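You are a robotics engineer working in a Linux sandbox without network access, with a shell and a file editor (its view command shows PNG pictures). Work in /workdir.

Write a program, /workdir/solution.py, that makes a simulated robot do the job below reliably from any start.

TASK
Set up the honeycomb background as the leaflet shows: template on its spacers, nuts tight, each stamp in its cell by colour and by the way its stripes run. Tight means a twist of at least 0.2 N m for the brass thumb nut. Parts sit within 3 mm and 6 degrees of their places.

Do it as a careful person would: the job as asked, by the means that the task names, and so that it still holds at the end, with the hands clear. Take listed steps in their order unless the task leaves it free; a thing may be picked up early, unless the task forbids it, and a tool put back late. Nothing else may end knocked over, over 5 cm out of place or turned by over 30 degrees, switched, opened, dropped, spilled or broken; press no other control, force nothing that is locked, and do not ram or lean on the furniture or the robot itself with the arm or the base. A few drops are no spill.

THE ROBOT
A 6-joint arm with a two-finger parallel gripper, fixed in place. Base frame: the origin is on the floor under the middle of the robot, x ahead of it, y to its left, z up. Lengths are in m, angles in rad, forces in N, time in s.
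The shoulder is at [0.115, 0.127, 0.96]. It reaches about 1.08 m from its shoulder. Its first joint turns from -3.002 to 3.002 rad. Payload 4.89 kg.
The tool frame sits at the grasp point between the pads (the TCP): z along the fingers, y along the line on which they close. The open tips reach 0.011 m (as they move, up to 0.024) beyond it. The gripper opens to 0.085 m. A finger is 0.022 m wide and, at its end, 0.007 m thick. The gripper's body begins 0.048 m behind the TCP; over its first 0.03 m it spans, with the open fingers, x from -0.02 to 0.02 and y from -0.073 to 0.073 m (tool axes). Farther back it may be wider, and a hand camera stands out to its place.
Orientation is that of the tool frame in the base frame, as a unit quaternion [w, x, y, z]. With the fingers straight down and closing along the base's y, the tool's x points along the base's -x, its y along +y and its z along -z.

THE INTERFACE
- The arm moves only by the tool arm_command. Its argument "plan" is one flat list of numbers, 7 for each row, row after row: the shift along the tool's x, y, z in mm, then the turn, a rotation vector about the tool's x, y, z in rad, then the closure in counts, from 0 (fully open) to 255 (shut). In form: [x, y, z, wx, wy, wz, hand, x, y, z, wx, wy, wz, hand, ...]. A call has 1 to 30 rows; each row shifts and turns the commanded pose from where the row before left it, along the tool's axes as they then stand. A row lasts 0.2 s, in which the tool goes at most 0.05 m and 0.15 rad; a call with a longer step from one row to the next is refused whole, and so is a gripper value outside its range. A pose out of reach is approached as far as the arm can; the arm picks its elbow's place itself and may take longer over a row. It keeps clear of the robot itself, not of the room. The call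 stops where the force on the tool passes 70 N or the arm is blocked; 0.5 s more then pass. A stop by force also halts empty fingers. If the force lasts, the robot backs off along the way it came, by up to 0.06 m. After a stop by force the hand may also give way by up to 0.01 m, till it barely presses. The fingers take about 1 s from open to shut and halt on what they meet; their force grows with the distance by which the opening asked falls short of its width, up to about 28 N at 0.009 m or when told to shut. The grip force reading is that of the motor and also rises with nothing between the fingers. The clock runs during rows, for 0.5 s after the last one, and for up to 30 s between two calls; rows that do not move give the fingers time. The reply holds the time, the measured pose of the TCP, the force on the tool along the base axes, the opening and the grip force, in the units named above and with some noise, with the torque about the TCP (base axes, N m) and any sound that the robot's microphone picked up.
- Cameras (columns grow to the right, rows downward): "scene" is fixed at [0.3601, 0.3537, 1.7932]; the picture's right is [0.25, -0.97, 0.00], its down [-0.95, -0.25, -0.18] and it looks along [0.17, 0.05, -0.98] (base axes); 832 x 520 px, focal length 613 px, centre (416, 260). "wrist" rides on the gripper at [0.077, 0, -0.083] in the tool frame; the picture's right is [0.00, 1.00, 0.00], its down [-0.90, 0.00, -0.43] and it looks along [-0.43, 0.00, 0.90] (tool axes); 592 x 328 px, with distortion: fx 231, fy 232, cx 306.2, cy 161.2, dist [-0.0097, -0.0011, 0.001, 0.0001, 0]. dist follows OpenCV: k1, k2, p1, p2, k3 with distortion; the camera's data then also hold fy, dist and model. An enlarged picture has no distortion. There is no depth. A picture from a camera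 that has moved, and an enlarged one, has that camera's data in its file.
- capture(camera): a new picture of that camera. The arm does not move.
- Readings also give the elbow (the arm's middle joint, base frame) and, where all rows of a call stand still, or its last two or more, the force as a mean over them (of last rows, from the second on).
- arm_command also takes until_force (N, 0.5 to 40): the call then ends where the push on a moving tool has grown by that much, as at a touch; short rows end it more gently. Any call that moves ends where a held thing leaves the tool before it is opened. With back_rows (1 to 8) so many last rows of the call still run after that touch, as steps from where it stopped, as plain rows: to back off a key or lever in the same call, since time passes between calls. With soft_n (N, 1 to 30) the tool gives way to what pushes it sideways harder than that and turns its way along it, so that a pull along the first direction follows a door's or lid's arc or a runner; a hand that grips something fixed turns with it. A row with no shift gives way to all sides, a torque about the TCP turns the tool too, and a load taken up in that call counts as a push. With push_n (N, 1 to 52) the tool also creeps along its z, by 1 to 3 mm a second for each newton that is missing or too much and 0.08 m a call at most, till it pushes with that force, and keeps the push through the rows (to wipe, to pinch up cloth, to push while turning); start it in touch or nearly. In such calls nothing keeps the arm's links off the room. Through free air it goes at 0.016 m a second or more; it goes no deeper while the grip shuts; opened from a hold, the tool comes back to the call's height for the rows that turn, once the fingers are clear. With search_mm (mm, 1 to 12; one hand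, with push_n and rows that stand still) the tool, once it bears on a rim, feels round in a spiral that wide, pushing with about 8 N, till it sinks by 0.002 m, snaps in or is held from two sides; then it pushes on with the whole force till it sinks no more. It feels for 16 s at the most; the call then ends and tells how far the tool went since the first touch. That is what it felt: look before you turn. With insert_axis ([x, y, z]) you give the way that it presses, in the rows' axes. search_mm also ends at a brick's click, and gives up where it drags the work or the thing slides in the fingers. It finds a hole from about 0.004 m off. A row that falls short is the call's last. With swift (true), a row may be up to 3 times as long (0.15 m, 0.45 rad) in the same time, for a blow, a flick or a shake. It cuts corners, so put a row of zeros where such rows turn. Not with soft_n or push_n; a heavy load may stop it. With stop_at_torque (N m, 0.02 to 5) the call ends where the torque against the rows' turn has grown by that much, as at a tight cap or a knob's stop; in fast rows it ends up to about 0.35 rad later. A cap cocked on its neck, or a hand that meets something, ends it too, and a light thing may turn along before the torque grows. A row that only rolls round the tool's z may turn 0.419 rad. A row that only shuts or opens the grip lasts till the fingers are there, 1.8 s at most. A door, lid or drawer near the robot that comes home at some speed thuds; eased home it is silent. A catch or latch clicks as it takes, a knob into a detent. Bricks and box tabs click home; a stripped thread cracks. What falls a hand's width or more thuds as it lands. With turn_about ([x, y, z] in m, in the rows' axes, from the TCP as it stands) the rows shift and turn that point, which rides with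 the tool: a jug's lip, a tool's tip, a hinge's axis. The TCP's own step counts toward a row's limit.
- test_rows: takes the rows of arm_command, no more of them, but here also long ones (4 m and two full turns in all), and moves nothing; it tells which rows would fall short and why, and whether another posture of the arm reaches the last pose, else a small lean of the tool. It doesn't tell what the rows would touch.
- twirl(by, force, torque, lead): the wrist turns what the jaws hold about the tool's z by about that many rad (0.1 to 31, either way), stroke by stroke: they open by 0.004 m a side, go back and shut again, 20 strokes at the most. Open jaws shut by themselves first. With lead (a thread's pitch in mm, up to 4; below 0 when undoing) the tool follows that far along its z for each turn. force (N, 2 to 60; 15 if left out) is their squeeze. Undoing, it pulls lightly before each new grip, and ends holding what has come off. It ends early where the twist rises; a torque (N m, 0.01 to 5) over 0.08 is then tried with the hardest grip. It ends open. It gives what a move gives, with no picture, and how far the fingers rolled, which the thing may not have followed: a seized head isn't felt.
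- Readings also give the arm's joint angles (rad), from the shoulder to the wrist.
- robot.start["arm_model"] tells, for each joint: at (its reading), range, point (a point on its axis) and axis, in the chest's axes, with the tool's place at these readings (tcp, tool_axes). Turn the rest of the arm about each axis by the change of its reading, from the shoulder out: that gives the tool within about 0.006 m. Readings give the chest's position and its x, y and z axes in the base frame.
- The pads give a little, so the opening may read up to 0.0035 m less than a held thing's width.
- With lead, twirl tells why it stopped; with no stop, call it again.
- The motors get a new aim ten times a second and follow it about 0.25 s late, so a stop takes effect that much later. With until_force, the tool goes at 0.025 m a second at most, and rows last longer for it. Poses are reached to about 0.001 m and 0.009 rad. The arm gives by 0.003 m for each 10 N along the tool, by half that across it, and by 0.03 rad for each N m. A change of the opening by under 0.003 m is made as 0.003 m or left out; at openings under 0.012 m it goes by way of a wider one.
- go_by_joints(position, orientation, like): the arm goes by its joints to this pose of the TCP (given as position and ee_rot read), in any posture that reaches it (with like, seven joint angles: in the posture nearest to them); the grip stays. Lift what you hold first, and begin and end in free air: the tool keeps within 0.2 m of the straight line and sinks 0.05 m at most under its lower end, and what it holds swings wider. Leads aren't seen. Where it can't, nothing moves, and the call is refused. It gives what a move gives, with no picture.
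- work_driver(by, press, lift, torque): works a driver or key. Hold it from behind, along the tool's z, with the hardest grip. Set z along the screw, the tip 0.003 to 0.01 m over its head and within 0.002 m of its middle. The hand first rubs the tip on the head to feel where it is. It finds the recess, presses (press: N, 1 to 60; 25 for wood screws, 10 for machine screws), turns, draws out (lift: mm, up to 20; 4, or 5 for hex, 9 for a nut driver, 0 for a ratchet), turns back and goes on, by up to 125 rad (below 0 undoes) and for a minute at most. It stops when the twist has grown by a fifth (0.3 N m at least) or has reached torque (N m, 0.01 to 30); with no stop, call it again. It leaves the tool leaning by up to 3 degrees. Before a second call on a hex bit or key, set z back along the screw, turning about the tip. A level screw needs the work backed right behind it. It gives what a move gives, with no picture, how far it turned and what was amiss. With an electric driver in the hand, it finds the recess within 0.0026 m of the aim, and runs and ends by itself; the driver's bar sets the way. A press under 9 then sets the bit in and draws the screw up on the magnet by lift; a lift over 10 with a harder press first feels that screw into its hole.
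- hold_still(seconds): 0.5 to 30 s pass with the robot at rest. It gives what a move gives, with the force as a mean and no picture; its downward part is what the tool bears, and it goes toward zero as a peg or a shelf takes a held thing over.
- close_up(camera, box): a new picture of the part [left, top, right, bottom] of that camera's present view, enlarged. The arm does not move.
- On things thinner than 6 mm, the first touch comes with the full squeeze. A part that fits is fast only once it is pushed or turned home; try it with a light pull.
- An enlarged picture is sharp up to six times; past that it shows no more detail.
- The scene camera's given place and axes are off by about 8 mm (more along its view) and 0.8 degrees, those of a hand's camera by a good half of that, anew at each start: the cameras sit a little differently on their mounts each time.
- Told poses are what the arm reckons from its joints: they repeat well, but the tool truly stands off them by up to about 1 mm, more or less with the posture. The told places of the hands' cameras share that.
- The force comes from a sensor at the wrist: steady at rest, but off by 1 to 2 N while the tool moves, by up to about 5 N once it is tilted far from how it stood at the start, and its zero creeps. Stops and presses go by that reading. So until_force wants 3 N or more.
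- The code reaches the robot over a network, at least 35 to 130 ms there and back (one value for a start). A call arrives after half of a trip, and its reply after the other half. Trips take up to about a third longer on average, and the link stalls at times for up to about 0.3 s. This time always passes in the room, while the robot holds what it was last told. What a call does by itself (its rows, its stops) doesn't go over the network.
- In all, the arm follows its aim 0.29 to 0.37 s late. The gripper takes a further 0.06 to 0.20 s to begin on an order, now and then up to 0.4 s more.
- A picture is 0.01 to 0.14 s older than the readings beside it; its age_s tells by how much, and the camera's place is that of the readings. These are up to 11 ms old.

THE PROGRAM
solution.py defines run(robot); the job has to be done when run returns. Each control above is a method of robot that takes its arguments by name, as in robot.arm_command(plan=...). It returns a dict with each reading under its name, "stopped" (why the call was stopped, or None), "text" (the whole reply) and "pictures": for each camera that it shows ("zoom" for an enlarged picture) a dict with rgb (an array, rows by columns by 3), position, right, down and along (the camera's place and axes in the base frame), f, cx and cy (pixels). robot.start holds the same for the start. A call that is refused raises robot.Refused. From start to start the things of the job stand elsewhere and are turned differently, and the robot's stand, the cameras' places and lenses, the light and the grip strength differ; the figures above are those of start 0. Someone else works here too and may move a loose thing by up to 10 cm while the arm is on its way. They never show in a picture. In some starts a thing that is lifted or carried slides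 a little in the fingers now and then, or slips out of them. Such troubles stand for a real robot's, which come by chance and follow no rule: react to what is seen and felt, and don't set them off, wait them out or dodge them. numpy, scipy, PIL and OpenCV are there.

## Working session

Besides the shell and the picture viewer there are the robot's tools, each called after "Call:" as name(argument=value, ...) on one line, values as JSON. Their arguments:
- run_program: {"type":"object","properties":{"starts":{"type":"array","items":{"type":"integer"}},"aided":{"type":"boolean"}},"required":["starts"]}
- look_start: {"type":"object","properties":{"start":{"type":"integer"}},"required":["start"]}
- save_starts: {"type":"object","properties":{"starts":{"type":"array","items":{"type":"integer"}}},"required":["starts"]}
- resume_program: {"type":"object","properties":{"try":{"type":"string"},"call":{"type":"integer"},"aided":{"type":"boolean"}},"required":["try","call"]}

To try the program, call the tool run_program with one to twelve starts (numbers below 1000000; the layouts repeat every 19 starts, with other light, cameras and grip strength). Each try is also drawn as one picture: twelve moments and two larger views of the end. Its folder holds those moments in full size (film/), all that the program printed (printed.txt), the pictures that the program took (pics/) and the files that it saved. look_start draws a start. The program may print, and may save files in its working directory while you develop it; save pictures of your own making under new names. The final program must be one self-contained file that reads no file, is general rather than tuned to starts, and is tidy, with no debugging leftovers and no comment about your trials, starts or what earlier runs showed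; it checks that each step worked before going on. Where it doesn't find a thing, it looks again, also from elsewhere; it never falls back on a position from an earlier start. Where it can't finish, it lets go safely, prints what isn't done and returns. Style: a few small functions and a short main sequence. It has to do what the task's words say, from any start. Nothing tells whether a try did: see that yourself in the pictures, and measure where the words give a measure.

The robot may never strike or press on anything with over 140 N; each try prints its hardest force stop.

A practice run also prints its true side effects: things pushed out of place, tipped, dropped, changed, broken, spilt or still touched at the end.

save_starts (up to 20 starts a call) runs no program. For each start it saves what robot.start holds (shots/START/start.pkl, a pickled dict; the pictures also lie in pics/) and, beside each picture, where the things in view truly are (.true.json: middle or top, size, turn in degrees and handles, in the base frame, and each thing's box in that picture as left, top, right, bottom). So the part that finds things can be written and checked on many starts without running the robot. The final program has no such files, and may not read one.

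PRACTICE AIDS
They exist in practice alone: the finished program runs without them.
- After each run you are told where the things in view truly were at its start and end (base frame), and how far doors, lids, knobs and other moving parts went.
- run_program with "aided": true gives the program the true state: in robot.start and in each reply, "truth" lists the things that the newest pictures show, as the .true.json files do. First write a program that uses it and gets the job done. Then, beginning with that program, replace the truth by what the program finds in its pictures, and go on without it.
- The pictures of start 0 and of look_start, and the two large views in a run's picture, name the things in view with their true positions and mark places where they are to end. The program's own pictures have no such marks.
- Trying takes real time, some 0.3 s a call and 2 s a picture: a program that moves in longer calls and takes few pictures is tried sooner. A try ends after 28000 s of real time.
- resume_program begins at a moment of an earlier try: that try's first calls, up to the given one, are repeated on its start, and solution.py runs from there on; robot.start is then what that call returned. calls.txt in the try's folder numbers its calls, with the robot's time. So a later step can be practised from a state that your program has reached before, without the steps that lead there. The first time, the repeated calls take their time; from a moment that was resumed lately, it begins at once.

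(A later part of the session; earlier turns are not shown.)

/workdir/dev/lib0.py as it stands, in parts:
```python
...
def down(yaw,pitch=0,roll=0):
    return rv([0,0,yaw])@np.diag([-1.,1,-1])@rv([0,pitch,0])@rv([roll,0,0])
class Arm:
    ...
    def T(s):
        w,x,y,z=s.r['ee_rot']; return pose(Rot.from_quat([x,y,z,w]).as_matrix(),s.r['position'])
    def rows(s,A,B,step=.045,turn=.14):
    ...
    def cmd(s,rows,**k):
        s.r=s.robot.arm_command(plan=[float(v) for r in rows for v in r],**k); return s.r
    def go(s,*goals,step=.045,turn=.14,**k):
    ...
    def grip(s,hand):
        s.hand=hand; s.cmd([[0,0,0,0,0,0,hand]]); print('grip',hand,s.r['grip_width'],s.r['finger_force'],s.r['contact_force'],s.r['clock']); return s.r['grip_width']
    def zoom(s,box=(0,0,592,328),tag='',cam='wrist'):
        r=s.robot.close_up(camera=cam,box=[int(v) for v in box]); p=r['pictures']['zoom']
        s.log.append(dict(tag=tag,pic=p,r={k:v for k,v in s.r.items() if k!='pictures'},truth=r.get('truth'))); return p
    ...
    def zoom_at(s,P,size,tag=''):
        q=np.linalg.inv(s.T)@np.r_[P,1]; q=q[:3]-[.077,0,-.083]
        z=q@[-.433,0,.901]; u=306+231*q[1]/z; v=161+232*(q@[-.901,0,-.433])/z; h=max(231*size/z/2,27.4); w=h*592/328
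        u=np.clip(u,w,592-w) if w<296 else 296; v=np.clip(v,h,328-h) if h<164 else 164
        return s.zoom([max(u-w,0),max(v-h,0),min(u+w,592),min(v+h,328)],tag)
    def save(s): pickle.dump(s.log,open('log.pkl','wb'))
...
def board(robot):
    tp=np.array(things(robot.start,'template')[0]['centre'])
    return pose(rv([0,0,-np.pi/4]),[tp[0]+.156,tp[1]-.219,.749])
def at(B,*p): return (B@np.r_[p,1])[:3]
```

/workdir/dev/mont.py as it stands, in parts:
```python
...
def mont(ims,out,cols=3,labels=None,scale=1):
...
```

View /tmp/m0.png

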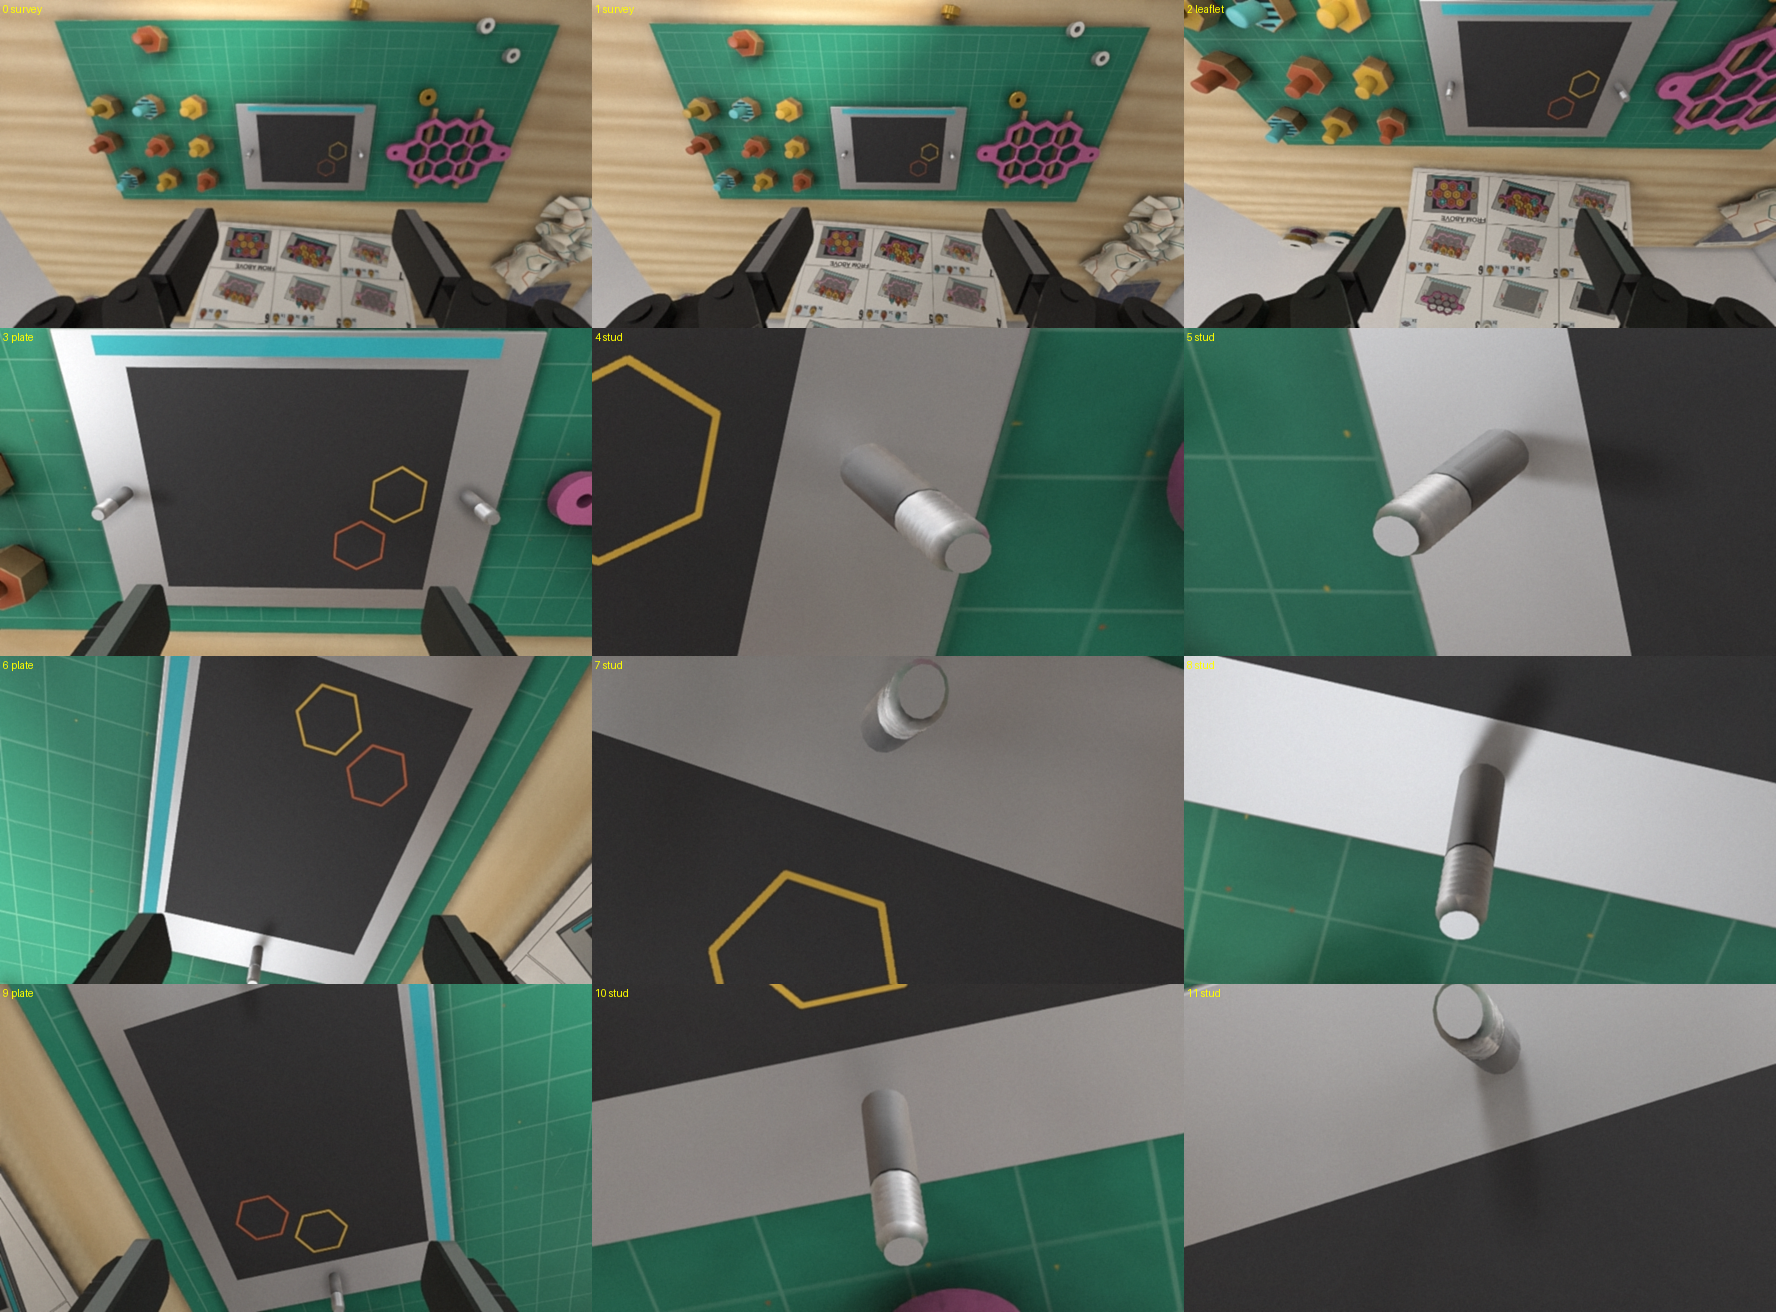

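View /tmp/m.png

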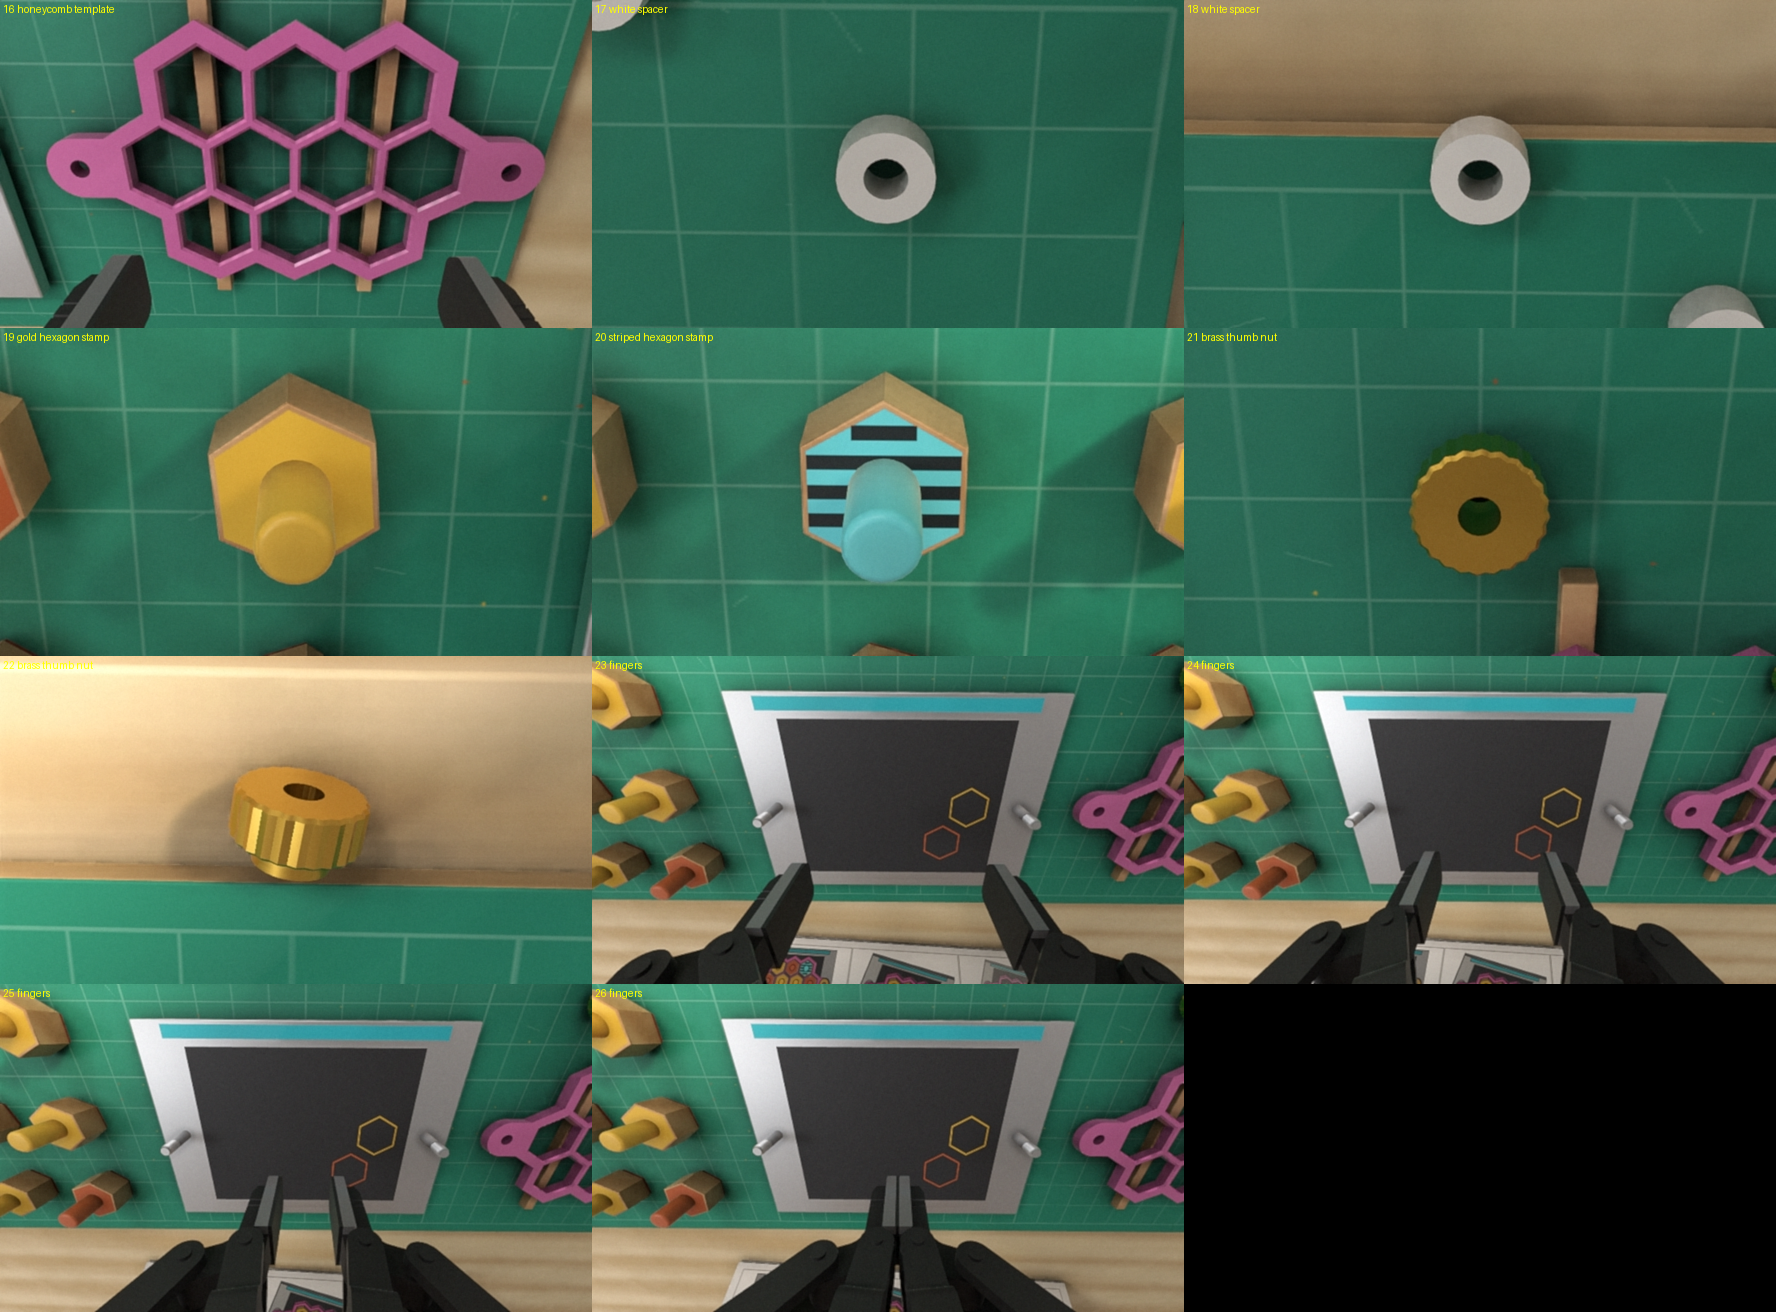

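```bash
cd /workdir; cat > dev/vis0.py <<'EOF'
import numpy as np, cv2, pickle
from scipy.spatial.transform import Rotation as Rot
from scipy.optimize import least_squares
from scipy.ndimage import map_coordinates, gaussian_filter1d
def pose(R=np.eye(3),p=(0,0,0)):
    T=np.eye(4); T[:3,:3]=R; T[:3,3]=p; return T
def rv(v): return Rot.from_rotvec(v).as_matrix()
def twist(x): return pose(rv(x[3:6]),x[:3])
def untwist(T): return np.r_[T[:3,3],Rot.from_matrix(T[:3,:3]).as_rotvec()]
def apply(T,P): return np.asarray(P)@T[:3,:3].T+T[:3,3]
inv=np.linalg.inv
class View:
    def __init__(s,pic,M=np.eye(4)):
        R=Rot.from_matrix(np.column_stack([pic['right'],pic['down'],pic['along']])).as_matrix()
        s.told=pose(R,pic['position']); s.T=s.told@M
        s.f=np.array([pic['f'],pic.get('fy',pic['f'])]); s.c=np.array([pic['cx'],pic['cy']])-.5
        s.rgb=pic['rgb']; s.img=cv2.GaussianBlur(pic['rgb'].astype(np.float32),(0,0),.7)
    def project(s,P,T=None):
        q=apply(inv(s.T if T is None else T),P); return q[...,:2]/q[...,2:]*s.f+s.c
    def sample(s,uv):
        return cv2.remap(s.img,uv[...,0].astype(np.float32),uv[...,1].astype(np.float32),cv2.INTER_LINEAR,borderMode=cv2.BORDER_REPLICATE)
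    def edges(s,uv,n,r):
        t=np.arange(-r-1,r+1.01,.5)
        prof=s.sample(uv[:,None]+n[:,None]*t[None,:,None])
        g=np.linalg.norm(gaussian_filter1d(prof,1.2,axis=1,order=1,mode='nearest'),axis=2)*2
        peak=(g[:,1:-1]>=g[:,:-2])&(g[:,1:-1]>g[:,2:])
        k=np.argmax(peak*g[:,1:-1]*np.exp(-.5*(t[1:-1]/r)**2),1)+1; i=np.arange(len(k))
        a,b,c=g[i,k-1],g[i,k],g[i,k+1]
        d=t[k]+.25*(a-c)/np.minimum(a-2*b+c,-1e-6)
        h,w=s.img.shape[:2]; q=uv+n*d[:,None]
        ok=(q>2).all(1)&(q[:,0]<w-3)&(q[:,1]<h-3)&peak.any(1)
        return q,np.where(ok,b,0)
def polygon(C,step=.003,margin=.15):
    P=[];D=[]
    for a,b in zip(C,np.roll(C,-1,0)):
        L=np.linalg.norm(b-a); n=max(2,int(L/step)); m=min(margin,.002/L)
        P+=[a+(b-a)*t for t in np.linspace(m,1-m,n)]; D+=[(b-a)/L]*n
    return np.array(P),np.array(D)
def rect(x0,y0,x1,y1,z=0): return polygon(np.array([[x0,y0,z],[x1,y0,z],[x1,y1,z],[x0,y1,z]]))
def circle(r,z,n=48,c=(0,0)):
    a=np.arange(n)*2*np.pi/n
    return np.c_[c[0]+r*np.cos(a),c[1]+r*np.sin(a),np.full(n,z)],np.c_[-np.sin(a),np.cos(a),0*a]
def join(*L): return np.vstack([l[0] for l in L]),np.vstack([l[1] for l in L])
def fit(views,model,x,ranges=(20,10,5,3,2),thr=3,prior=None):
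    """model(x,i)->(P,D,Tcam)"""
    x=np.array(x,float)
    for r in ranges:
        obs=[]
        for i,v in enumerate(views):
            P,D,T=model(x,i); uv=v.project(P,T); d=v.project(P+D*1e-4,T)-uv
            n=np.c_[-d[:,1],d[:,0]]/np.linalg.norm(d,axis=1)[:,None]
            q,g=v.edges(uv,n,r); obs.append((q,n,np.clip(g/thr-.5,0,1)))
        def res(x):
            out=[]
            for i,(v,(q,n,w)) in enumerate(zip(views,obs)):
                P,D,T=model(x,i); out.append(w*((v.project(P,T)-q)*n).sum(1))
            return np.concatenate(out+([prior(x)] if prior else []))
        s=least_squares(res,x,loss='cauchy',f_scale=max(r/8,.25),x_scale=1e-3,max_nfev=15); x=s.x
    return x,np.median(abs(s.fun[s.fun!=0]))
def draw(v,P,T=None,k=2):
    im=cv2.resize(v.rgb,None,fx=k,fy=k,interpolation=cv2.INTER_CUBIC)
    for u in v.project(P,T): cv2.circle(im,tuple(np.round(((u+.5)*k-.5)*16).astype(int)),12,(255,0,0),-1,cv2.LINE_AA,4)
    return im
EOF
cat > dev/cal1.py <<'EOF'
import sys; sys.path.insert(0,'dev')
from vis0 import *; from mont import mont
np.set_printoptions(precision=3,suppress=True,linewidth=150)
L=pickle.load(open('runs/005_start0/log.pkl','rb'))
PL=pose(rv([0,0,-np.pi/4]),[.569,.499,.757])
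V=[View(l['pic']) for l in L if l['tag']=='plate']+[View(L[23]['pic']),View(L[1]['pic'])]
print([(v.f,v.c) for v in V][:2],L[3]['pic'].keys())
def model(x,i):
    P,D=rect(-x[10]/2,-x[11]/2,x[10]/2,x[11]/2)
    if len(P)!=model.n: pass
    return P,D
def paper(w,h):
    P,D=rect(-.085,-.063,.085,.063); return P*[w/.17,h/.126,1],D
def m(x,i):
    P,D=paper(x[10],x[11]); T=PL@twist(np.r_[x[6:9],0,0,x[9]])
    return apply(T,P),D@T[:3,:3].T,V[i].told@twist(x[:6])
x,e=fit(V,m,np.r_[np.zeros(10),.17,.13],ranges=(14,14,8,5,3,2),thr=6)
print(x*1000,e)
mont([draw(v,m(x,i)[0],m(x,i)[2],1) for i,v in enumerate(V)],'/tmp/m.png')
for i,v in enumerate(V):
    P,D,T=m(x,i); PLT=PL@twist(np.r_[x[6:9],0,0,x[9]])
    y,e=fit([v],lambda y,i:(apply(PLT@twist(y)@inv(PLT),P),D,T),np.zeros(6),(3,2,2),6)
    print(i,y*1000,e)
pickle.dump(x,open('/tmp/cal0.pkl','wb'))
EOF
python3 dev/cal1.py
```

```text
[(array([334.9, 334.9]), array([296.5, 188.5])), (array([334.9, 334.9]), array([298.1, 189.3]))] dict_keys(['position', 'right', 'down', 'along', 'f', 'cx', 'cy', 'age_s', 'rgb'])
[  0.894  -1.442   8.358  -5.216  -3.722  -7.551   1.548   0.016   1.94   -2.674 170.91  135.114] 0.20093685030387787
0 [ 0.205 -0.098  0.151 -0.291  0.649 -0.159] 0.04594289552041639
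1 [ 0.024  0.048  0.21  -2.409  5.112 -0.041] 0.03340972445320059
2 [ 0.081 -0.072  0.335  2.383 -1.122  2.153] 0.025783477474914024
3 [ 0.003  0.137 -0.7    1.152 -1.608 -1.682] 0.06670611027519764
4 [ 0.13   0.231  0.887  1.332 -0.228 -0.384] 0.033989613589591926
5 [-0.044  0.063 -0.07  -0.547  0.425  0.049] 0.03586979498549079
6 [-0.085  0.374  0.768  1.605  1.8   -0.417] 0.03595313640788165
7 [ 0.065 -0.139 -0.099 -1.659 -0.307 -0.329] 0.03991839731369247
8 [ 0.103  0.125  0.03  -2.96   2.127 -0.33 ] 0.045558610280308234
```

```bash
cd /workdir; cat > dev/p2.py <<'EOF'
def precise(a,p):
    R=Rot.from_matrix(np.column_stack([p['right'],p['down'],p['along']])).as_matrix()
    return R
def run(robot):
    a=Arm(robot); B=board(robot); Y=np.pi/4
    C=at(B,0,.045,.008)
    for yaw,pitch,roll,d in ((0,0,0,.13),(-1.4,0,0,.15),(-.7,0,0,.15),(.7,0,0,.15),(1.4,0,0,.15),(2.2,0,0,.15),(0,.45,0,.13),(0,-.3,0,.13),(0,0,.4,.13),(0,0,-.4,.13),(0,0,0,.25),(0,0,0,.08)):
        R=down(Y+yaw,pitch,roll)
        a.go(pose(R,C-R@[0.02,0,d]))
        if d==.13 and pitch==0 and roll==0: a.zoom_at(C,.23,'early')
        a.cmd([[0,0,0,0,0,0,0]]*3); print('  settle',a.r['position'],a.r['ee_rot'])
        a.zoom_at(C,.23,'plate')
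        if d==.13:
            for sx in (-1,1): a.zoom_at(at(B,sx*.1,.045,.025),.06,'stud')
    a.go(pose(down(Y),C+[0,0,.04])); a.grip(255)
    a.zoom([200,160,400,270],'tips')
    r=a.cmd([[0,0,1,0,0,0,255]]*30,until_force=4); print(r['text'])
    for i in range(4):
        r=a.cmd([[0,0,0,0,0,0,255]]*3); print(r['position'],r['mean force'])
        r=a.cmd([[0,0,-.5,0,0,0,255]]*1); print(r['position'],r['contact_force'])
    a.go(pose(down(Y),C+[0,0,.06]))
    for d in (.2,.2,.2,.5,-.2,-.2,-.5,1,-1):
        r=a.cmd([[d,0,0,0,0,0,255]]); print(d,(a.T[:3,:3].T@(a.T[:3,3]-C)*1000).round(2))
    for i in range(4):
        r=a.cmd([[0,0,0,0,0,0,255]]); print(0,(a.T[:3,:3].T@(a.T[:3,3]-C)*1000).round(2))
    a.save()
EOF
cat dev/lib0.py dev/p2.py > solution.py
```

```text
(no output)
```

Call:
run_program(starts=[19,2], aided=true)

```text
start 19: the program ran to its end; ended at 73 s after 73 calls; force stops 0; side effects: none; picture: runs/006_start19/film.png
truly, at the start (base frame, m): honeycomb template middle [0.382, 0.686, 0.761], turned -45.0 degrees; white spacer middle [0.223, 0.612, 0.754], turned 73.0 degrees; white spacer middle [0.233, 0.545, 0.754], turned 137.0 degrees; gold hexagon stamp middle [0.697, 0.357, 0.774], turned -40.0 degrees; copper hexagon stamp middle [0.746, 0.407, 0.774], turned -54.0 degrees; striped hexagon stamp middle [0.7, 0.255, 0.774], turned -45.0 degrees; copper hexagon stamp middle [0.75, 0.304, 0.774], turned -33.0 degrees; gold hexagon stamp middle [0.799, 0.354, 0.774], turned -49.0 degrees; gold hexagon stamp middle [0.753, 0.202, 0.774], turned -40.0 degrees; copper hexagon stamp middle [0.814, 0.233, 0.774], turned -39.0 degrees; striped hexagon stamp middle [0.852, 0.301, 0.774], turned -45.0 degrees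; copper hexagon stamp middle [0.606, 0.204, 0.774], turned 53.0 degrees; gold hexagon stamp middle [0.647, 0.308, 0.774], turned -49.0 degrees; brass thumb nut middle [0.355, 0.571, 0.757], turned 96.0 degrees; brass thumb nut middle [0.355, 0.393, 0.753], turned 126.0 degrees; green project board middle [0.537, 0.467, 0.748], turned -45.0 degrees
truly, at the end (base frame, m): honeycomb template middle [0.382, 0.686, 0.761], turned -45.0 degrees; white spacer middle [0.223, 0.612, 0.754], turned 73.0 degrees; white spacer middle [0.233, 0.545, 0.754], turned 137.0 degrees; gold hexagon stamp middle [0.697, 0.357, 0.774], turned -40.0 degrees; copper hexagon stamp middle [0.746, 0.407, 0.774], turned -54.0 degrees; striped hexagon stamp middle [0.7, 0.255, 0.774], turned -45.0 degrees; copper hexagon stamp middle [0.75, 0.304, 0.774], turned -33.0 degrees; gold hexagon stamp middle [0.799, 0.354, 0.774], turned -49.0 degrees; gold hexagon stamp middle [0.753, 0.202, 0.774], turned -40.0 degrees; copper hexagon stamp middle [0.814, 0.233, 0.774], turned -39.0 degrees; striped hexagon stamp middle [0.852, 0.301, 0.774], turned -45.0 degrees; copper hexagon stamp middle [0.606, 0.204, 0.774], turned 53.0 degrees; gold hexagon stamp middle [0.647, 0.308, 0.774], turned -49.0 degrees; brass thumb nut middle [0.355, 0.571, 0.757], turned 96.0 degrees; brass thumb nut middle [0.355, 0.393, 0.753], turned 126.0 degrees; stamp platform middle [0.569, 0.499, 0.77], turned -45.0 degrees
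.002   0.    ] None F [0.0, 0.4, 0.2] t 20.8
  settle [0.5503, 0.5023, 0.9069] [0.0, 0.997, -0.078, 0.001]
go err [-0.06  0.24  0.16] [0.0043 0.0022 0.0006] None F [0.4, 0.2, -1.7] t 26.2
  settle [0.6225, 0.5513, 0.8652] [-0.206, -0.373, 0.901, -0.083]
go err [ 0.06  0.16 -0.7 ] [-0.0005 -0.0003 -0.001 ] None F [-0.2, -0.8, 1.2] t 29.8
  settle [0.5562, 0.4851, 0.8875] [0.137, -0.378, 0.914, 0.057]
go err [-0.23 -0.34  0.54] [-0.0027 -0.002  -0.0039] None F [0.1, -1.9, 0.4] t 32.9
  settle [0.5484, 0.549, 0.8764] [0.076, -0.373, 0.906, -0.184]
go err [-0.04  0.37 -0.56] [-0.0035  0.0003  0.0022] None F [-0.1, 1.0, -0.1] t 36.4
  settle [0.6195, 0.4771, 0.8772] [-0.076, -0.376, 0.906, 0.181]
go err [-0.74  0.36 -0.3 ] [0.0029 0.0034 0.0005] None F [-0.1, -0.2, 0.0] t 39.5
  settle [0.5848, 0.5127, 1.0068] [0.001, -0.383, 0.924, 0.001]
go err [ 0.66  0.76 -0.4 ] [ 0.0034 -0.0029  0.0005] None F [0.1, -0.1, 0.2] t 42.5
  settle [0.5834, 0.5122, 0.8376] [-0.001, -0.383, 0.924, 0.001]
go err [-0.08 -0.88  0.7 ] [ 0.0026 -0.0011  0.0005] None F [0.0, 0.0, -0.1] t 44.8
grip 255 0.0 27.4 [0.1, -0.1, 0.2] 46.8
clock: 50.6
position: [0.5694, 0.4994, 0.7846]
ee_rot: [-0.001, -0.383, 0.924, 0.001]
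contact_force: [-0.3, 0.3, 0.3]
wrist_torque: [-0.01, -0.07, -0.01]
grip_width: 0.0
finger_force: 27.2
joint angles: [0.585, 0.757, 0.0, 1.477, 2.234, 1.567, -0.201]
elbow: [0.3, 0.1671, 1.2689]
joints allow a turn about the tool's z of: [3.142, -2.793]
chest position: [-0.0002, -0.0003, 0.96]
chest axes: [[1.0, 0.0, 0.0], [0.0, 1.0, 0.0], [0.0, 0.0, 1.0]]
stopped in row 16: the force on the tool changed by as much as was asked; the commanded pose now lies on the row's line, as far along as the tool got
[0.5694, 0.4994, 0.7846] [-0.24, -0.06, 0.29]
[0.5694, 0.4994, 0.7846] [-0.4, 0.0, 0.4]
[0.5694, 0.4994, 0.7846] [-0.26, -0.14, 0.21]
[0.5695, 0.4994, 0.7858] [-0.3, -0.1, 0.1]
[0.5695, 0.4994, 0.7858] [-0.36, -0.15, 0.14]
[0.5695, 0.4994, 0.7858] [-0.4, -0.1, 0.2]
[0.5695, 0.4994, 0.7858] [-0.33, -0.15, 0.17]
[0.5695, 0.4995, 0.7867] [-0.3, -0.3, -0.2]
go err [-0.18  0.32 -0.3 ] [-0.0055 -0.0023  0.0005] None F [-0.2, -0.1, -0.4] t 60.8
0.2 [  0.17  -0.47 -60.2 ]
0.2 [  0.17  -0.47 -60.2 ]
0.2 [  1.37  -0.55 -60.19]
0.5 [  1.37  -0.55 -60.19]
-0.2 [  1.37  -0.55 -60.19]
-0.2 [  1.37  -0.55 -60.19]
-0.5 [  0.31  -0.62 -60.3 ]
1 [  1.23  -0.55 -60.3 ]
-1 [  0.24  -0.55 -60.4 ]
0 [  0.24  -0.55 -60.4 ]
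0 [  0.24  -0.55 -60.5 ]
0 [  0.24  -0.55 -60.4 ]
0 [  0.17  -0.62 -60.4 ]

start 2: the program ran to its end; ended at 72 s after 73 calls; force stops 0; side effects: none; picture: runs/006_start2/film.png
truly, at the start (base frame, m): honeycomb template middle [0.346, 0.651, 0.761], turned -45.0 degrees; white spacer middle [0.177, 0.566, 0.754], turned -175.0 degrees; white spacer middle [0.232, 0.525, 0.754], turned 138.0 degrees; gold hexagon stamp middle [0.661, 0.322, 0.774], turned -40.0 degrees; copper hexagon stamp middle [0.711, 0.371, 0.774], turned -54.0 degrees; striped hexagon stamp middle [0.633, 0.202, 0.774], turned 78.0 degrees; copper hexagon stamp middle [0.714, 0.269, 0.774], turned -33.0 degrees; gold hexagon stamp middle [0.764, 0.318, 0.774], turned -49.0 degrees; gold hexagon stamp middle [0.735, 0.115, 0.774], turned 88.0 degrees; copper hexagon stamp middle [0.749, 0.213, 0.774], turned 6.0 degrees; striped hexagon stamp middle [0.817, 0.265, 0.774], turned -45.0 degrees; copper hexagon stamp middle [0.532, 0.239, 0.774], turned 3.0 degrees; gold hexagon stamp middle [0.612, 0.272, 0.774], turned -49.0 degrees; brass thumb nut middle [0.281, 0.452, 0.757], turned 104.0 degrees; brass thumb nut middle [0.35, 0.431, 0.757], turned 132.0 degrees
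truly, at the end (base frame, m): honeycomb template middle [0.346, 0.651, 0.761], turned -45.0 degrees; white spacer middle [0.177, 0.566, 0.754], turned -175.0 degrees; white spacer middle [0.232, 0.525, 0.754], turned 138.0 degrees; gold hexagon stamp middle [0.661, 0.322, 0.774], turned -40.0 degrees; copper hexagon stamp middle [0.711, 0.371, 0.774], turned -54.0 degrees; striped hexagon stamp middle [0.633, 0.202, 0.774], turned 78.0 degrees; gold hexagon stamp middle [0.764, 0.318, 0.774], turned -49.0 degrees; gold hexagon stamp middle [0.735, 0.115, 0.774], turned 88.0 degrees; copper hexagon stamp middle [0.749, 0.213, 0.774], turned 6.0 degrees; striped hexagon stamp middle [0.817, 0.265, 0.774], turned -45.0 degrees; gold hexagon stamp middle [0.612, 0.272, 0.774], turned -49.0 degrees; brass thumb nut middle [0.281, 0.452, 0.757], turned 104.0 degrees; brass thumb nut middle [0.35, 0.431, 0.757], turned 132.0 degrees; stamp platform middle [0.534, 0.463, 0.77], turned -45.0 degrees; green project board middle [0.502, 0.431, 0.748], turned -45.0 degrees; honeycomb leaflet middle [0.718, 0.659, 0.873], turned -51.0 degrees
.0017  0.0041  0.    ] None F [-0.1, 0.9, 0.2] t 22.2
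  settle [0.5139, 0.4673, 0.907] [-0.001, 0.997, -0.079, -0.002]
go err [ 0.14  0.44 -0.44] [-0.0016  0.0036 -0.0053] None F [-0.4, -0.3, -1.4] t 27.4
  settle [0.5862, 0.5161, 0.8656] [-0.204, -0.373, 0.901, -0.085]
go err [-0.14 -0.24 -0.4 ] [-0.003   0.0007 -0.0006] None F [0.0, 0.3, 0.9] t 30.9
  settle [0.5205, 0.4504, 0.8872] [0.137, -0.378, 0.914, 0.056]
go err [0.77 0.16 0.04] [-0.0016  0.0018  0.0018] None F [-0.3, 0.2, -0.8] t 33.8
  settle [0.5116, 0.5133, 0.8769] [0.077, -0.376, 0.905, -0.184]
go err [-0.24  0.17 -0.46] [ 0.0034 -0.0011  0.0019] None F [-0.3, -0.5, 0.4] t 37.2
  settle [0.5837, 0.4424, 0.877] [-0.078, -0.375, 0.905, 0.185]
go err [ 0.66 -0.14 -0.2 ] [-0.0078  0.0032 -0.0014] None F [-0.2, 0.0, -0.2] t 40.2
  settle [0.5472, 0.4782, 1.0067] [0.002, -0.382, 0.924, -0.002]
go err [-0.14  0.26  0.7 ] [ 0.0045 -0.0003 -0.0014] None F [-1.0, -1.0, 0.9] t 43.0
  settle [0.5482, 0.4775, 0.837] [0.0, -0.382, 0.924, 0.002]
go err [0.02 0.02 0.  ] [-0.0055 -0.0023 -0.0014] None F [-0.5, 0.2, 0.3] t 45.3
grip 255 0.0 25.1 [-0.4, 0.3, 0.5] 47.4
clock: 51.3
position: [0.534, 0.4637, 0.7842]
ee_rot: [0.0, -0.382, 0.924, -0.003]
contact_force: [-0.6, 0.1, -0.2]
wrist_torque: [0.01, -0.04, 0.02]
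grip_width: 0.0
finger_force: 25.3
joint angles: [0.572, 0.667, 0.0, 1.655, 2.321, 1.576, -0.211]
elbow: [0.2771, 0.149, 1.2942]
joints allow a turn about the tool's z of: [3.142, -2.793]
chest position: [0.0001, 0.0, 0.9601]
chest axes: [[1.0, 0.0, 0.0], [0.0, 1.0, 0.0], [0.0, 0.0, 1.0]]
stopped in row 16: the force on the tool changed by as much as was asked; the commanded pose now lies on the row's line, as far along as the tool got
[0.534, 0.4638, 0.7842] [-0.66, 0.08, 0.08]
[0.534, 0.4638, 0.7842] [-0.6, 0.2, -0.1]
[0.534, 0.4638, 0.7842] [-0.59, 0.12, 0.02]
[0.5339, 0.4637, 0.7854] [-1.0, 0.1, 0.5]
[0.5339, 0.4637, 0.7854] [-1.11, -0.07, 0.39]
[0.5339, 0.4637, 0.7854] [-1.0, -0.1, 0.4]
[0.5339, 0.4637, 0.7854] [-1.11, -0.03, 0.37]
[0.5336, 0.4638, 0.7863] [-0.3, -0.5, 0.6]
go err [-0.38 -0.38 -0.5 ] [ 0.0045 -0.0003  0.0068] None F [-0.3, -0.5, -0.7] t 60.8
0.2 [ -0.2    0.24 -60.  ]
0.2 [ -0.2    0.24 -60.  ]
0.2 [ -0.2    0.24 -60.  ]
0.5 [  1.     0.74 -60.09]
-0.2 [  1.     0.74 -60.09]
-0.2 [  0.93   0.67 -60.1 ]
-0.5 [  0.09   0.24 -60.  ]
1 [  0.86   0.6  -60.2 ]
-1 [ -0.2    0.24 -60.1 ]
0 [ -0.2    0.24 -60.1 ]
0 [ -0.2    0.24 -60.1 ]
0 [ -0.2    0.24 -60.1 ]
0 [ -0.2    0.24 -60.1 ]
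```

```bash
cd /workdir; cat > dev/cal1.py <<'EOF'
import sys; sys.path.insert(0,'dev')
from vis0 import *; from mont import mont
np.set_printoptions(precision=2,suppress=True,linewidth=150)
def paper(w,h):
    P,D=rect(-.085,-.063,.085,.063); return P*[w/.17,h/.126,1],D
for run,c in (('006_start19',[.5687,.4985,.757]),('006_start2',[.5334,.4631,.757])):
  L=pickle.load(open(f'runs/{run}/log.pkl','rb'))
  PL=pose(rv([0,0,-np.pi/4]),c)
  V=[View(l['pic']) for l in L if l['tag']=='plate']
  for free in (0,1):
    def m(x,i):
        P,D=paper(x[10],x[11]); T=PL@twist(np.r_[x[6:9],x[12:14]*free,x[9]])
        return apply(T,P),D@T[:3,:3].T,V[i].told@twist(x[:6])
    x,e=fit(V,m,np.r_[np.zeros(10),.17,.134,0,0],ranges=(14,14,8,5,3,2),thr=6)
    print(x*1000,e)
  mont([draw(v,m(x,i)[0],m(x,i)[2],1) for i,v in enumerate(V)],'/tmp/m.png')
  for i,v in enumerate(V+[View(L[0]['pic'])]):
    P,D,T=m(x,0); T=v.told@twist(x[:6]); PLT=PL@twist(np.r_[x[6:9],x[12:14],x[9]])
    y,e=fit([v],lambda y,i:(apply(PLT@twist(y)@inv(PLT),P),D,T),np.zeros(6),(3,2,2),6)
    print(i,y*1000,round(e,3))
  pickle.dump((x,PLT),open(f'/tmp/cal_{run}.pkl','wb'))
EOF
python3 dev/cal1.py
```

```text
[  3.93   6.46  -5.4    9.75  -8.05  -0.26   1.39   0.59   3.38   5.07 171.33 135.39   0.     0.  ] 0.09343713569162379
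[  3.92   6.46  -5.42   9.72  -7.97  -0.43   1.39   0.58   3.38   5.25 171.34 135.39   0.33   0.06] 0.0937018712208559
0 [ 0.22  0.03  0.05 -0.88  1.5   0.02] 0.036
1 [ 0.01 -0.1  -0.19  1.69  0.77  0.15] 0.036
2 [0.08 0.13 0.03 0.58 1.98 0.09] 0.034
3 [ 0.07 -0.    0.04 -1.73 -0.81  0.19] 0.033
4 [-0.05 -0.09  0.09 -0.98 -2.84  0.28] 0.033
5 [-0.15  0.07  0.09  0.08 -3.93  0.34] 0.027
6 [-0.04 -0.09  0.1   1.39  2.43 -0.39] 0.048
7 [-0.14 -0.1  -0.02 -1.16  0.01  0.53] 0.038
8 [-0.01  0.05  0.38 -2.4   1.4   0.01] 0.042
9 [ 0.04  0.01 -0.05  1.2  -0.13 -0.5 ] 0.042
10 [-0.01  0.03  0.08 -1.14  0.16 -0.15] 0.044
11 [-0.1   0.05  0.04 -0.9  -1.05  0.09] 0.037
12 [ 0.26  0.05 -0.45 -0.58  1.29  1.06] 0.036
[  0.74   1.41   4.94 -10.29   3.9    2.19  -0.08   0.3    3.22   5.83 172.1  135.99   0.     0.  ] 0.1134146754691865
[  0.73   1.4    5.12 -10.09   3.96   2.12  -0.08   0.34   3.15   5.95 172.01 135.96  -2.05  -0.02] 0.10691089899826839
0 [-0.11  0.05  0.04  0.47 -0.69 -0.  ] 0.051
1 [0.13 0.02 0.14 0.09 1.57 0.06] 0.048
2 [-0.11 -0.12 -0.09 -0.37  0.54 -0.3 ] 0.042
3 [-0.03 -0.04  0.02  2.3  -0.73  0.18] 0.035
4 [-0.01  0.08  0.17  2.18 -0.53 -0.33] 0.035
5 [ 0.07 -0.07  0.14  1.79  0.6  -0.22] 0.041
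6 [ 0.02 -0.24 -0.05  1.75  0.69 -0.37] 0.053
7 [-0.23  0.01 -0.09  0.65 -2.9  -0.53] 0.046
8 [-0.    0.11 -0.2  -1.16 -0.87 -0.01] 0.048
9 [ 0.31 -0.1   0.02  2.06 -1.49 -0.66] 0.037
10 [-0.01  0.05 -0.16  0.29 -1.11 -0.02] 0.052
11 [ 0.03  0.07 -0.06  0.59 -1.62 -0.05] 0.045
12 [-0.05 -0.06 -0.02  1.07 -0.95 -0.15] 0.043
```

```bash
cd /workdir; cat > dev/cal2.py <<'EOF'
import sys; sys.path.insert(0,'dev')
from vis0 import *; from mont import mont
np.set_printoptions(precision=2,suppress=True,linewidth=150)
def paper(w,h):
    P,D=rect(-.085,-.063,.085,.063); return P*[w/.17,h/.126,1],D
class V2(View):
    def project(s,P,T=None):
        T,k=T
        q=apply(inv(T),P); x=q[...,:2]/q[...,2:]
        x=x*(1+k[0])*[1,1+k[4]]*(1+k[3]*(x**2).sum(-1,keepdims=True))+k[1:3]
        return x*s.f+s.c
for run,c in (('006_start19',[.5687,.4985,.759]),('006_start2',[.5334,.4631,.759]),('005_start0',[.5687,.4985,.759])):
  L=pickle.load(open(f'runs/{run}/log.pkl','rb'))
  PL=pose(rv([0,0,-np.pi/4]),c)
  V=[V2(l['pic']) for l in L if l['tag']=='plate']
  for mask in ([1,0,0,0,0],[1,1,1,0,0],[1,1,1,1,1]):
    def m(x,i):
        P,D=paper(x[10],x[11]); T=PL@twist(np.r_[x[6:9],x[12:14]*0,x[9]])
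        return apply(T,P),D@T[:3,:3].T,(V[i].told@twist(x[:6]),x[14:]*mask)
    x,e=fit(V,m,np.r_[np.zeros(10),.171,.135,np.zeros(7)],ranges=(14,14,8,5,3,2),thr=6)
    print(x*1000,round(e,3))
  for i,v in enumerate(V):
    P,D,T=m(x,i); PLT=PL@twist(np.r_[x[6:9],0,0,x[9]])
    y,e=fit([v],lambda y,i:(apply(PLT@twist(y)@inv(PLT),P),D,T),np.zeros(6),(3,2,2),6)
    print(i,y*1000,round(e,3))
EOF
python3 dev/cal2.py
```

```text
[   3.93    6.42   -5.39    9.42   -8.02   -0.34    1.39    0.58    1.4     5.13  171.45  135.48 -214.9     0.     -0.95    0.      0.      0.
    0.  ] 0.093
[   3.96    6.35   -5.52   10.73   -8.39   -0.17    1.39    0.59    1.48    4.87  171.86  135.84 8606.68 8701.34   -2.68   -0.24   -2.27    0.
    0.  ] 0.091
[   3.96    6.4    -5.44   10.1    -8.44   -0.01    1.39    0.59    1.45    4.7   171.66  135.68 -342.79 5082.34   -1.76   -0.21   -1.2    -0.34
   -0.27] 0.091
0 [0.22 0.02 0.02 0.28 1.25 0.01] 0.037
1 [-0.03 -0.1  -0.23  1.63 -0.82  0.19] 0.041
2 [0.07 0.13 0.   1.28 1.26 0.17] 0.033
3 [ 0.08 -0.    0.03 -1.16 -0.27  0.17] 0.032
4 [-0.01 -0.1   0.05 -0.49 -1.13  0.34] 0.035
5 [-0.14  0.05  0.06  0.45 -2.83  0.42] 0.023
6 [-0.04 -0.08  0.06  1.17  2.04 -0.24] 0.048
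7 [-0.14 -0.1  -0.06 -0.04  0.16  0.54] 0.041
8 [ 0.    0.04  0.33 -1.18  1.2   0.12] 0.038
9 [ 0.03  0.   -0.09  2.05 -0.07 -0.54] 0.037
10 [-0.01  0.    0.05  0.16  0.06 -0.16] 0.045
11 [-0.11  0.05  0.01  0.14 -1.3   0.12] 0.041
[  0.74   1.37   4.97 -10.56   3.89   2.18  -0.08   0.3    1.23   5.86 172.19 136.06 219.28  -0.    -0.84   0.     0.     0.     0.  ] 0.115
[     0.78      1.28      4.84     -8.82      4.45      2.44     -0.08      0.3       1.3       5.7     172.74    136.53 -32460.58 929833.33
     -3.11      0.82     -3.        0.        0.  ] 0.112
[      0.78       1.28       4.95      -9.75       4.47       2.44      -0.08       0.3        1.3        5.7      172.7      136.49 -231458.36
 -181338.18      -3.18       0.85      -2.03      -1.67      -0.06] 0.111
0 [-0.1   0.05  0.04  0.1  -0.23  0.02] 0.046
1 [ 0.09  0.05  0.15 -1.32  0.19  0.02] 0.044
2 [-0.11 -0.09 -0.08 -1.5   0.15 -0.23] 0.034
3 [-0.03 -0.03  0.02  1.55 -0.16  0.12] 0.039
4 [ 0.03  0.12  0.18  0.09  0.67 -0.52] 0.033
5 [ 0.1  -0.03  0.15 -0.89  1.5  -0.16] 0.035
6 [ 0.03 -0.14 -0.09 -1.63  1.21 -0.46] 0.052
7 [-0.24  0.02 -0.12  0.37 -2.89 -0.47] 0.046
8 [-0.01  0.12 -0.2  -1.6  -0.77  0.28] 0.044
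9 [ 0.3  -0.09 -0.01  1.46 -1.45 -0.86] 0.036
10 [ 0.01  0.04 -0.19  0.83 -0.8   0.02] 0.05
11 [ 0.03  0.07 -0.03 -0.08 -1.08  0.02] 0.044
[  2.6    4.93 -92.18  -4.97  -8.63   4.26   1.59   0.15   2.27 -14.99 257.7  203.79 449.31  -0.    -4.48   0.     0.     0.     0.  ] 0.216
[ 3.12e+00  2.83e+00 -5.68e+01 -1.67e+00 -5.69e+00  3.54e+00  1.37e+00  3.64e-01  2.26e+00 -1.46e+01  2.28e+02  1.80e+02 -1.47e+10 -8.73e+09
 -8.92e+00  6.68e+00 -4.50e+00  0.00e+00  0.00e+00] 0.191
[ 3.56e+00  4.25e+00 -6.83e+01 -4.78e+00 -7.98e+00  3.72e+00  1.41e+00  3.26e-01  2.16e+00 -1.54e+01  2.37e+02  1.87e+02 -4.67e+10 -3.98e+10
 -2.74e+00  5.30e+00  2.05e+00  5.86e-01 -2.16e+00] 0.19
0 [ 0.4  -0.32 -0.4   1.33  0.46 -0.38] 0.07
1 [-0.12 -0.06 -0.39 -3.51  2.   -1.17] 0.066
2 [ 0.07 -0.2  -0.15  4.32 -0.47  0.77] 0.04
3 [ 0.42  0.52 -1.27  1.93 -4.99 -0.55] 0.061
4 [ 0.14 -0.07  0.27  1.22  1.31 -1.01] 0.068
5 [-0.02  0.06 -0.49  4.42 -0.34 -0.2 ] 0.057
6 [-0.11  0.22  0.2  -2.01 -0.66  0.62] 0.063
```

```bash
cd /workdir; cat > dev/cal3.py <<'EOF'
import sys; sys.path.insert(0,'dev')
from vis0 import *; from mont import mont
np.set_printoptions(precision=2,suppress=True,linewidth=150)
PAPER=rect(-.086,-.068,.086,.068)
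def calib(V,c):
    PL=pose(rv([0,0,-np.pi/4]),c)
    def m(x,i):
        T=PL@twist(np.r_[x[6:9],0,0,x[9]])
        return apply(T,PAPER[0]),PAPER[1]@T[:3,:3].T,V[i].told@twist(x[:6])
    x,e=fit(V,m,np.zeros(10),ranges=(14,14,8,5,3,2),thr=6)
    print('cal',x*1000,e)
    return twist(x[:6]),PL@twist(np.r_[x[6:9],0,0,x[9]])
if __name__=='__main__':
 for run,c in (('006_start19',[.5687,.4985,.759]),('006_start2',[.5334,.4631,.759])):
  L=pickle.load(open(f'runs/{run}/log.pkl','rb'))
  M,PL=calib([View(l['pic']) for l in L if l['tag']=='plate'],c)
  # per-view camera in plate frame
  cams={}
  for k,l in enumerate(L):
    if l['tag']=='plate':
        v=View(l['pic'],M); T=inv(PL)@v.T
        y,e=fit([v],lambda y,i:(*PAPER,twist(y)@T),np.zeros(6),(3,2,2),6); Tc=twist(y)@T; cams[k]=Tc
    elif l['tag']=='stud': cams[k]=Tc
  ks=[k for k in cams if L[k]['tag']=='plate']; V=[View(L[k]['pic']) for k in ks]
  U=rect(-.12,-.085,.12,.085)
  def m(x,i): return U[0]*[x[0]/.24,x[1]/.17,1]+x[2:5],U[1],cams[ks[i]]
  x,e=fit(V,m,[.24,.17,0,0,0],(4,3,2,2),6); print('plate',x*1000,e)
  U=rect(-.1,-.082,.1,-.072)
  def m(x,i): return (U[0]+[0,.077,0])*[x[0]/.2,x[1]/.01,1]+x[2:5],U[1],cams[ks[i]]
  x,e=fit(V,m,[.2,.01,0,-.077,0],(4,3,2,2),6); print('ruler',x*1000,e)
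  ims=[]
  for j,sx in enumerate((-1,1)):
    ks=[k for k in cams if L[k]['tag']=='stud'][j::2]; V=[View(L[k]['pic']) for k in ks]
    def m(x,i): return *circle(x[3],x[2],48,x[:2]),cams[ks[i]]
    x,e=fit(V,m,[sx*.1,0,.031,.003],(6,4,3,2,2),2); print('stud',x*1000,e)
    ims+=[draw(v,join(circle(x[3],x[2],20,x[:2]),circle(.004,0,20,x[:2]),circle(.004,.018,20,x[:2]))[0],cams[k],1) for v,k in zip(V,ks)]
  mont(ims+[L[-1]['pic']['rgb']],'/tmp/m.png',4,scale=.7)
  v=View(L[-1]['pic'],M); print(M)
EOF
python3 dev/cal3.py
```

```text
cal [ 3.95  6.55 -6.36  9.3  -7.88 -1.06  1.39  0.59  1.36  5.87] 0.1044289715546461
plate [240.16 170.01  -0.05  -0.03  -0.34] 0.10575323131899893
ruler [200.02   8.69   0.04 -77.68   0.13] 0.0926082630218299
stud [-100.12   -0.07   31.17    3.01] 0.32398749379811165
stud [100.22  -0.15  31.35   3.03] 0.2779123808491281
[[ 1.    0.   -0.01  0.  ]
 [-0.    1.   -0.01  0.01]
 [ 0.01  0.01  1.   -0.01]
 [ 0.    0.    0.    1.  ]]
cal [  0.69   1.34   5.02 -10.48   4.23   1.56  -0.08   0.31   1.19   6.53] 0.11669388973594835
plate [239.63 169.59  -0.06  -0.04  -0.56] 0.08335910310751575
ruler [199.98   8.9    0.01 -77.55   0.05] 0.06439677232710538
stud [-100.02    0.01   30.93    2.99] 0.1925437601884868
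stud [100.25   0.    30.91   3.02] 0.2692582255968895
[[ 1.   -0.    0.    0.  ]
 [ 0.    1.    0.01  0.  ]
 [-0.   -0.01  1.    0.01]
 [ 0.    0.    0.    1.  ]]
```

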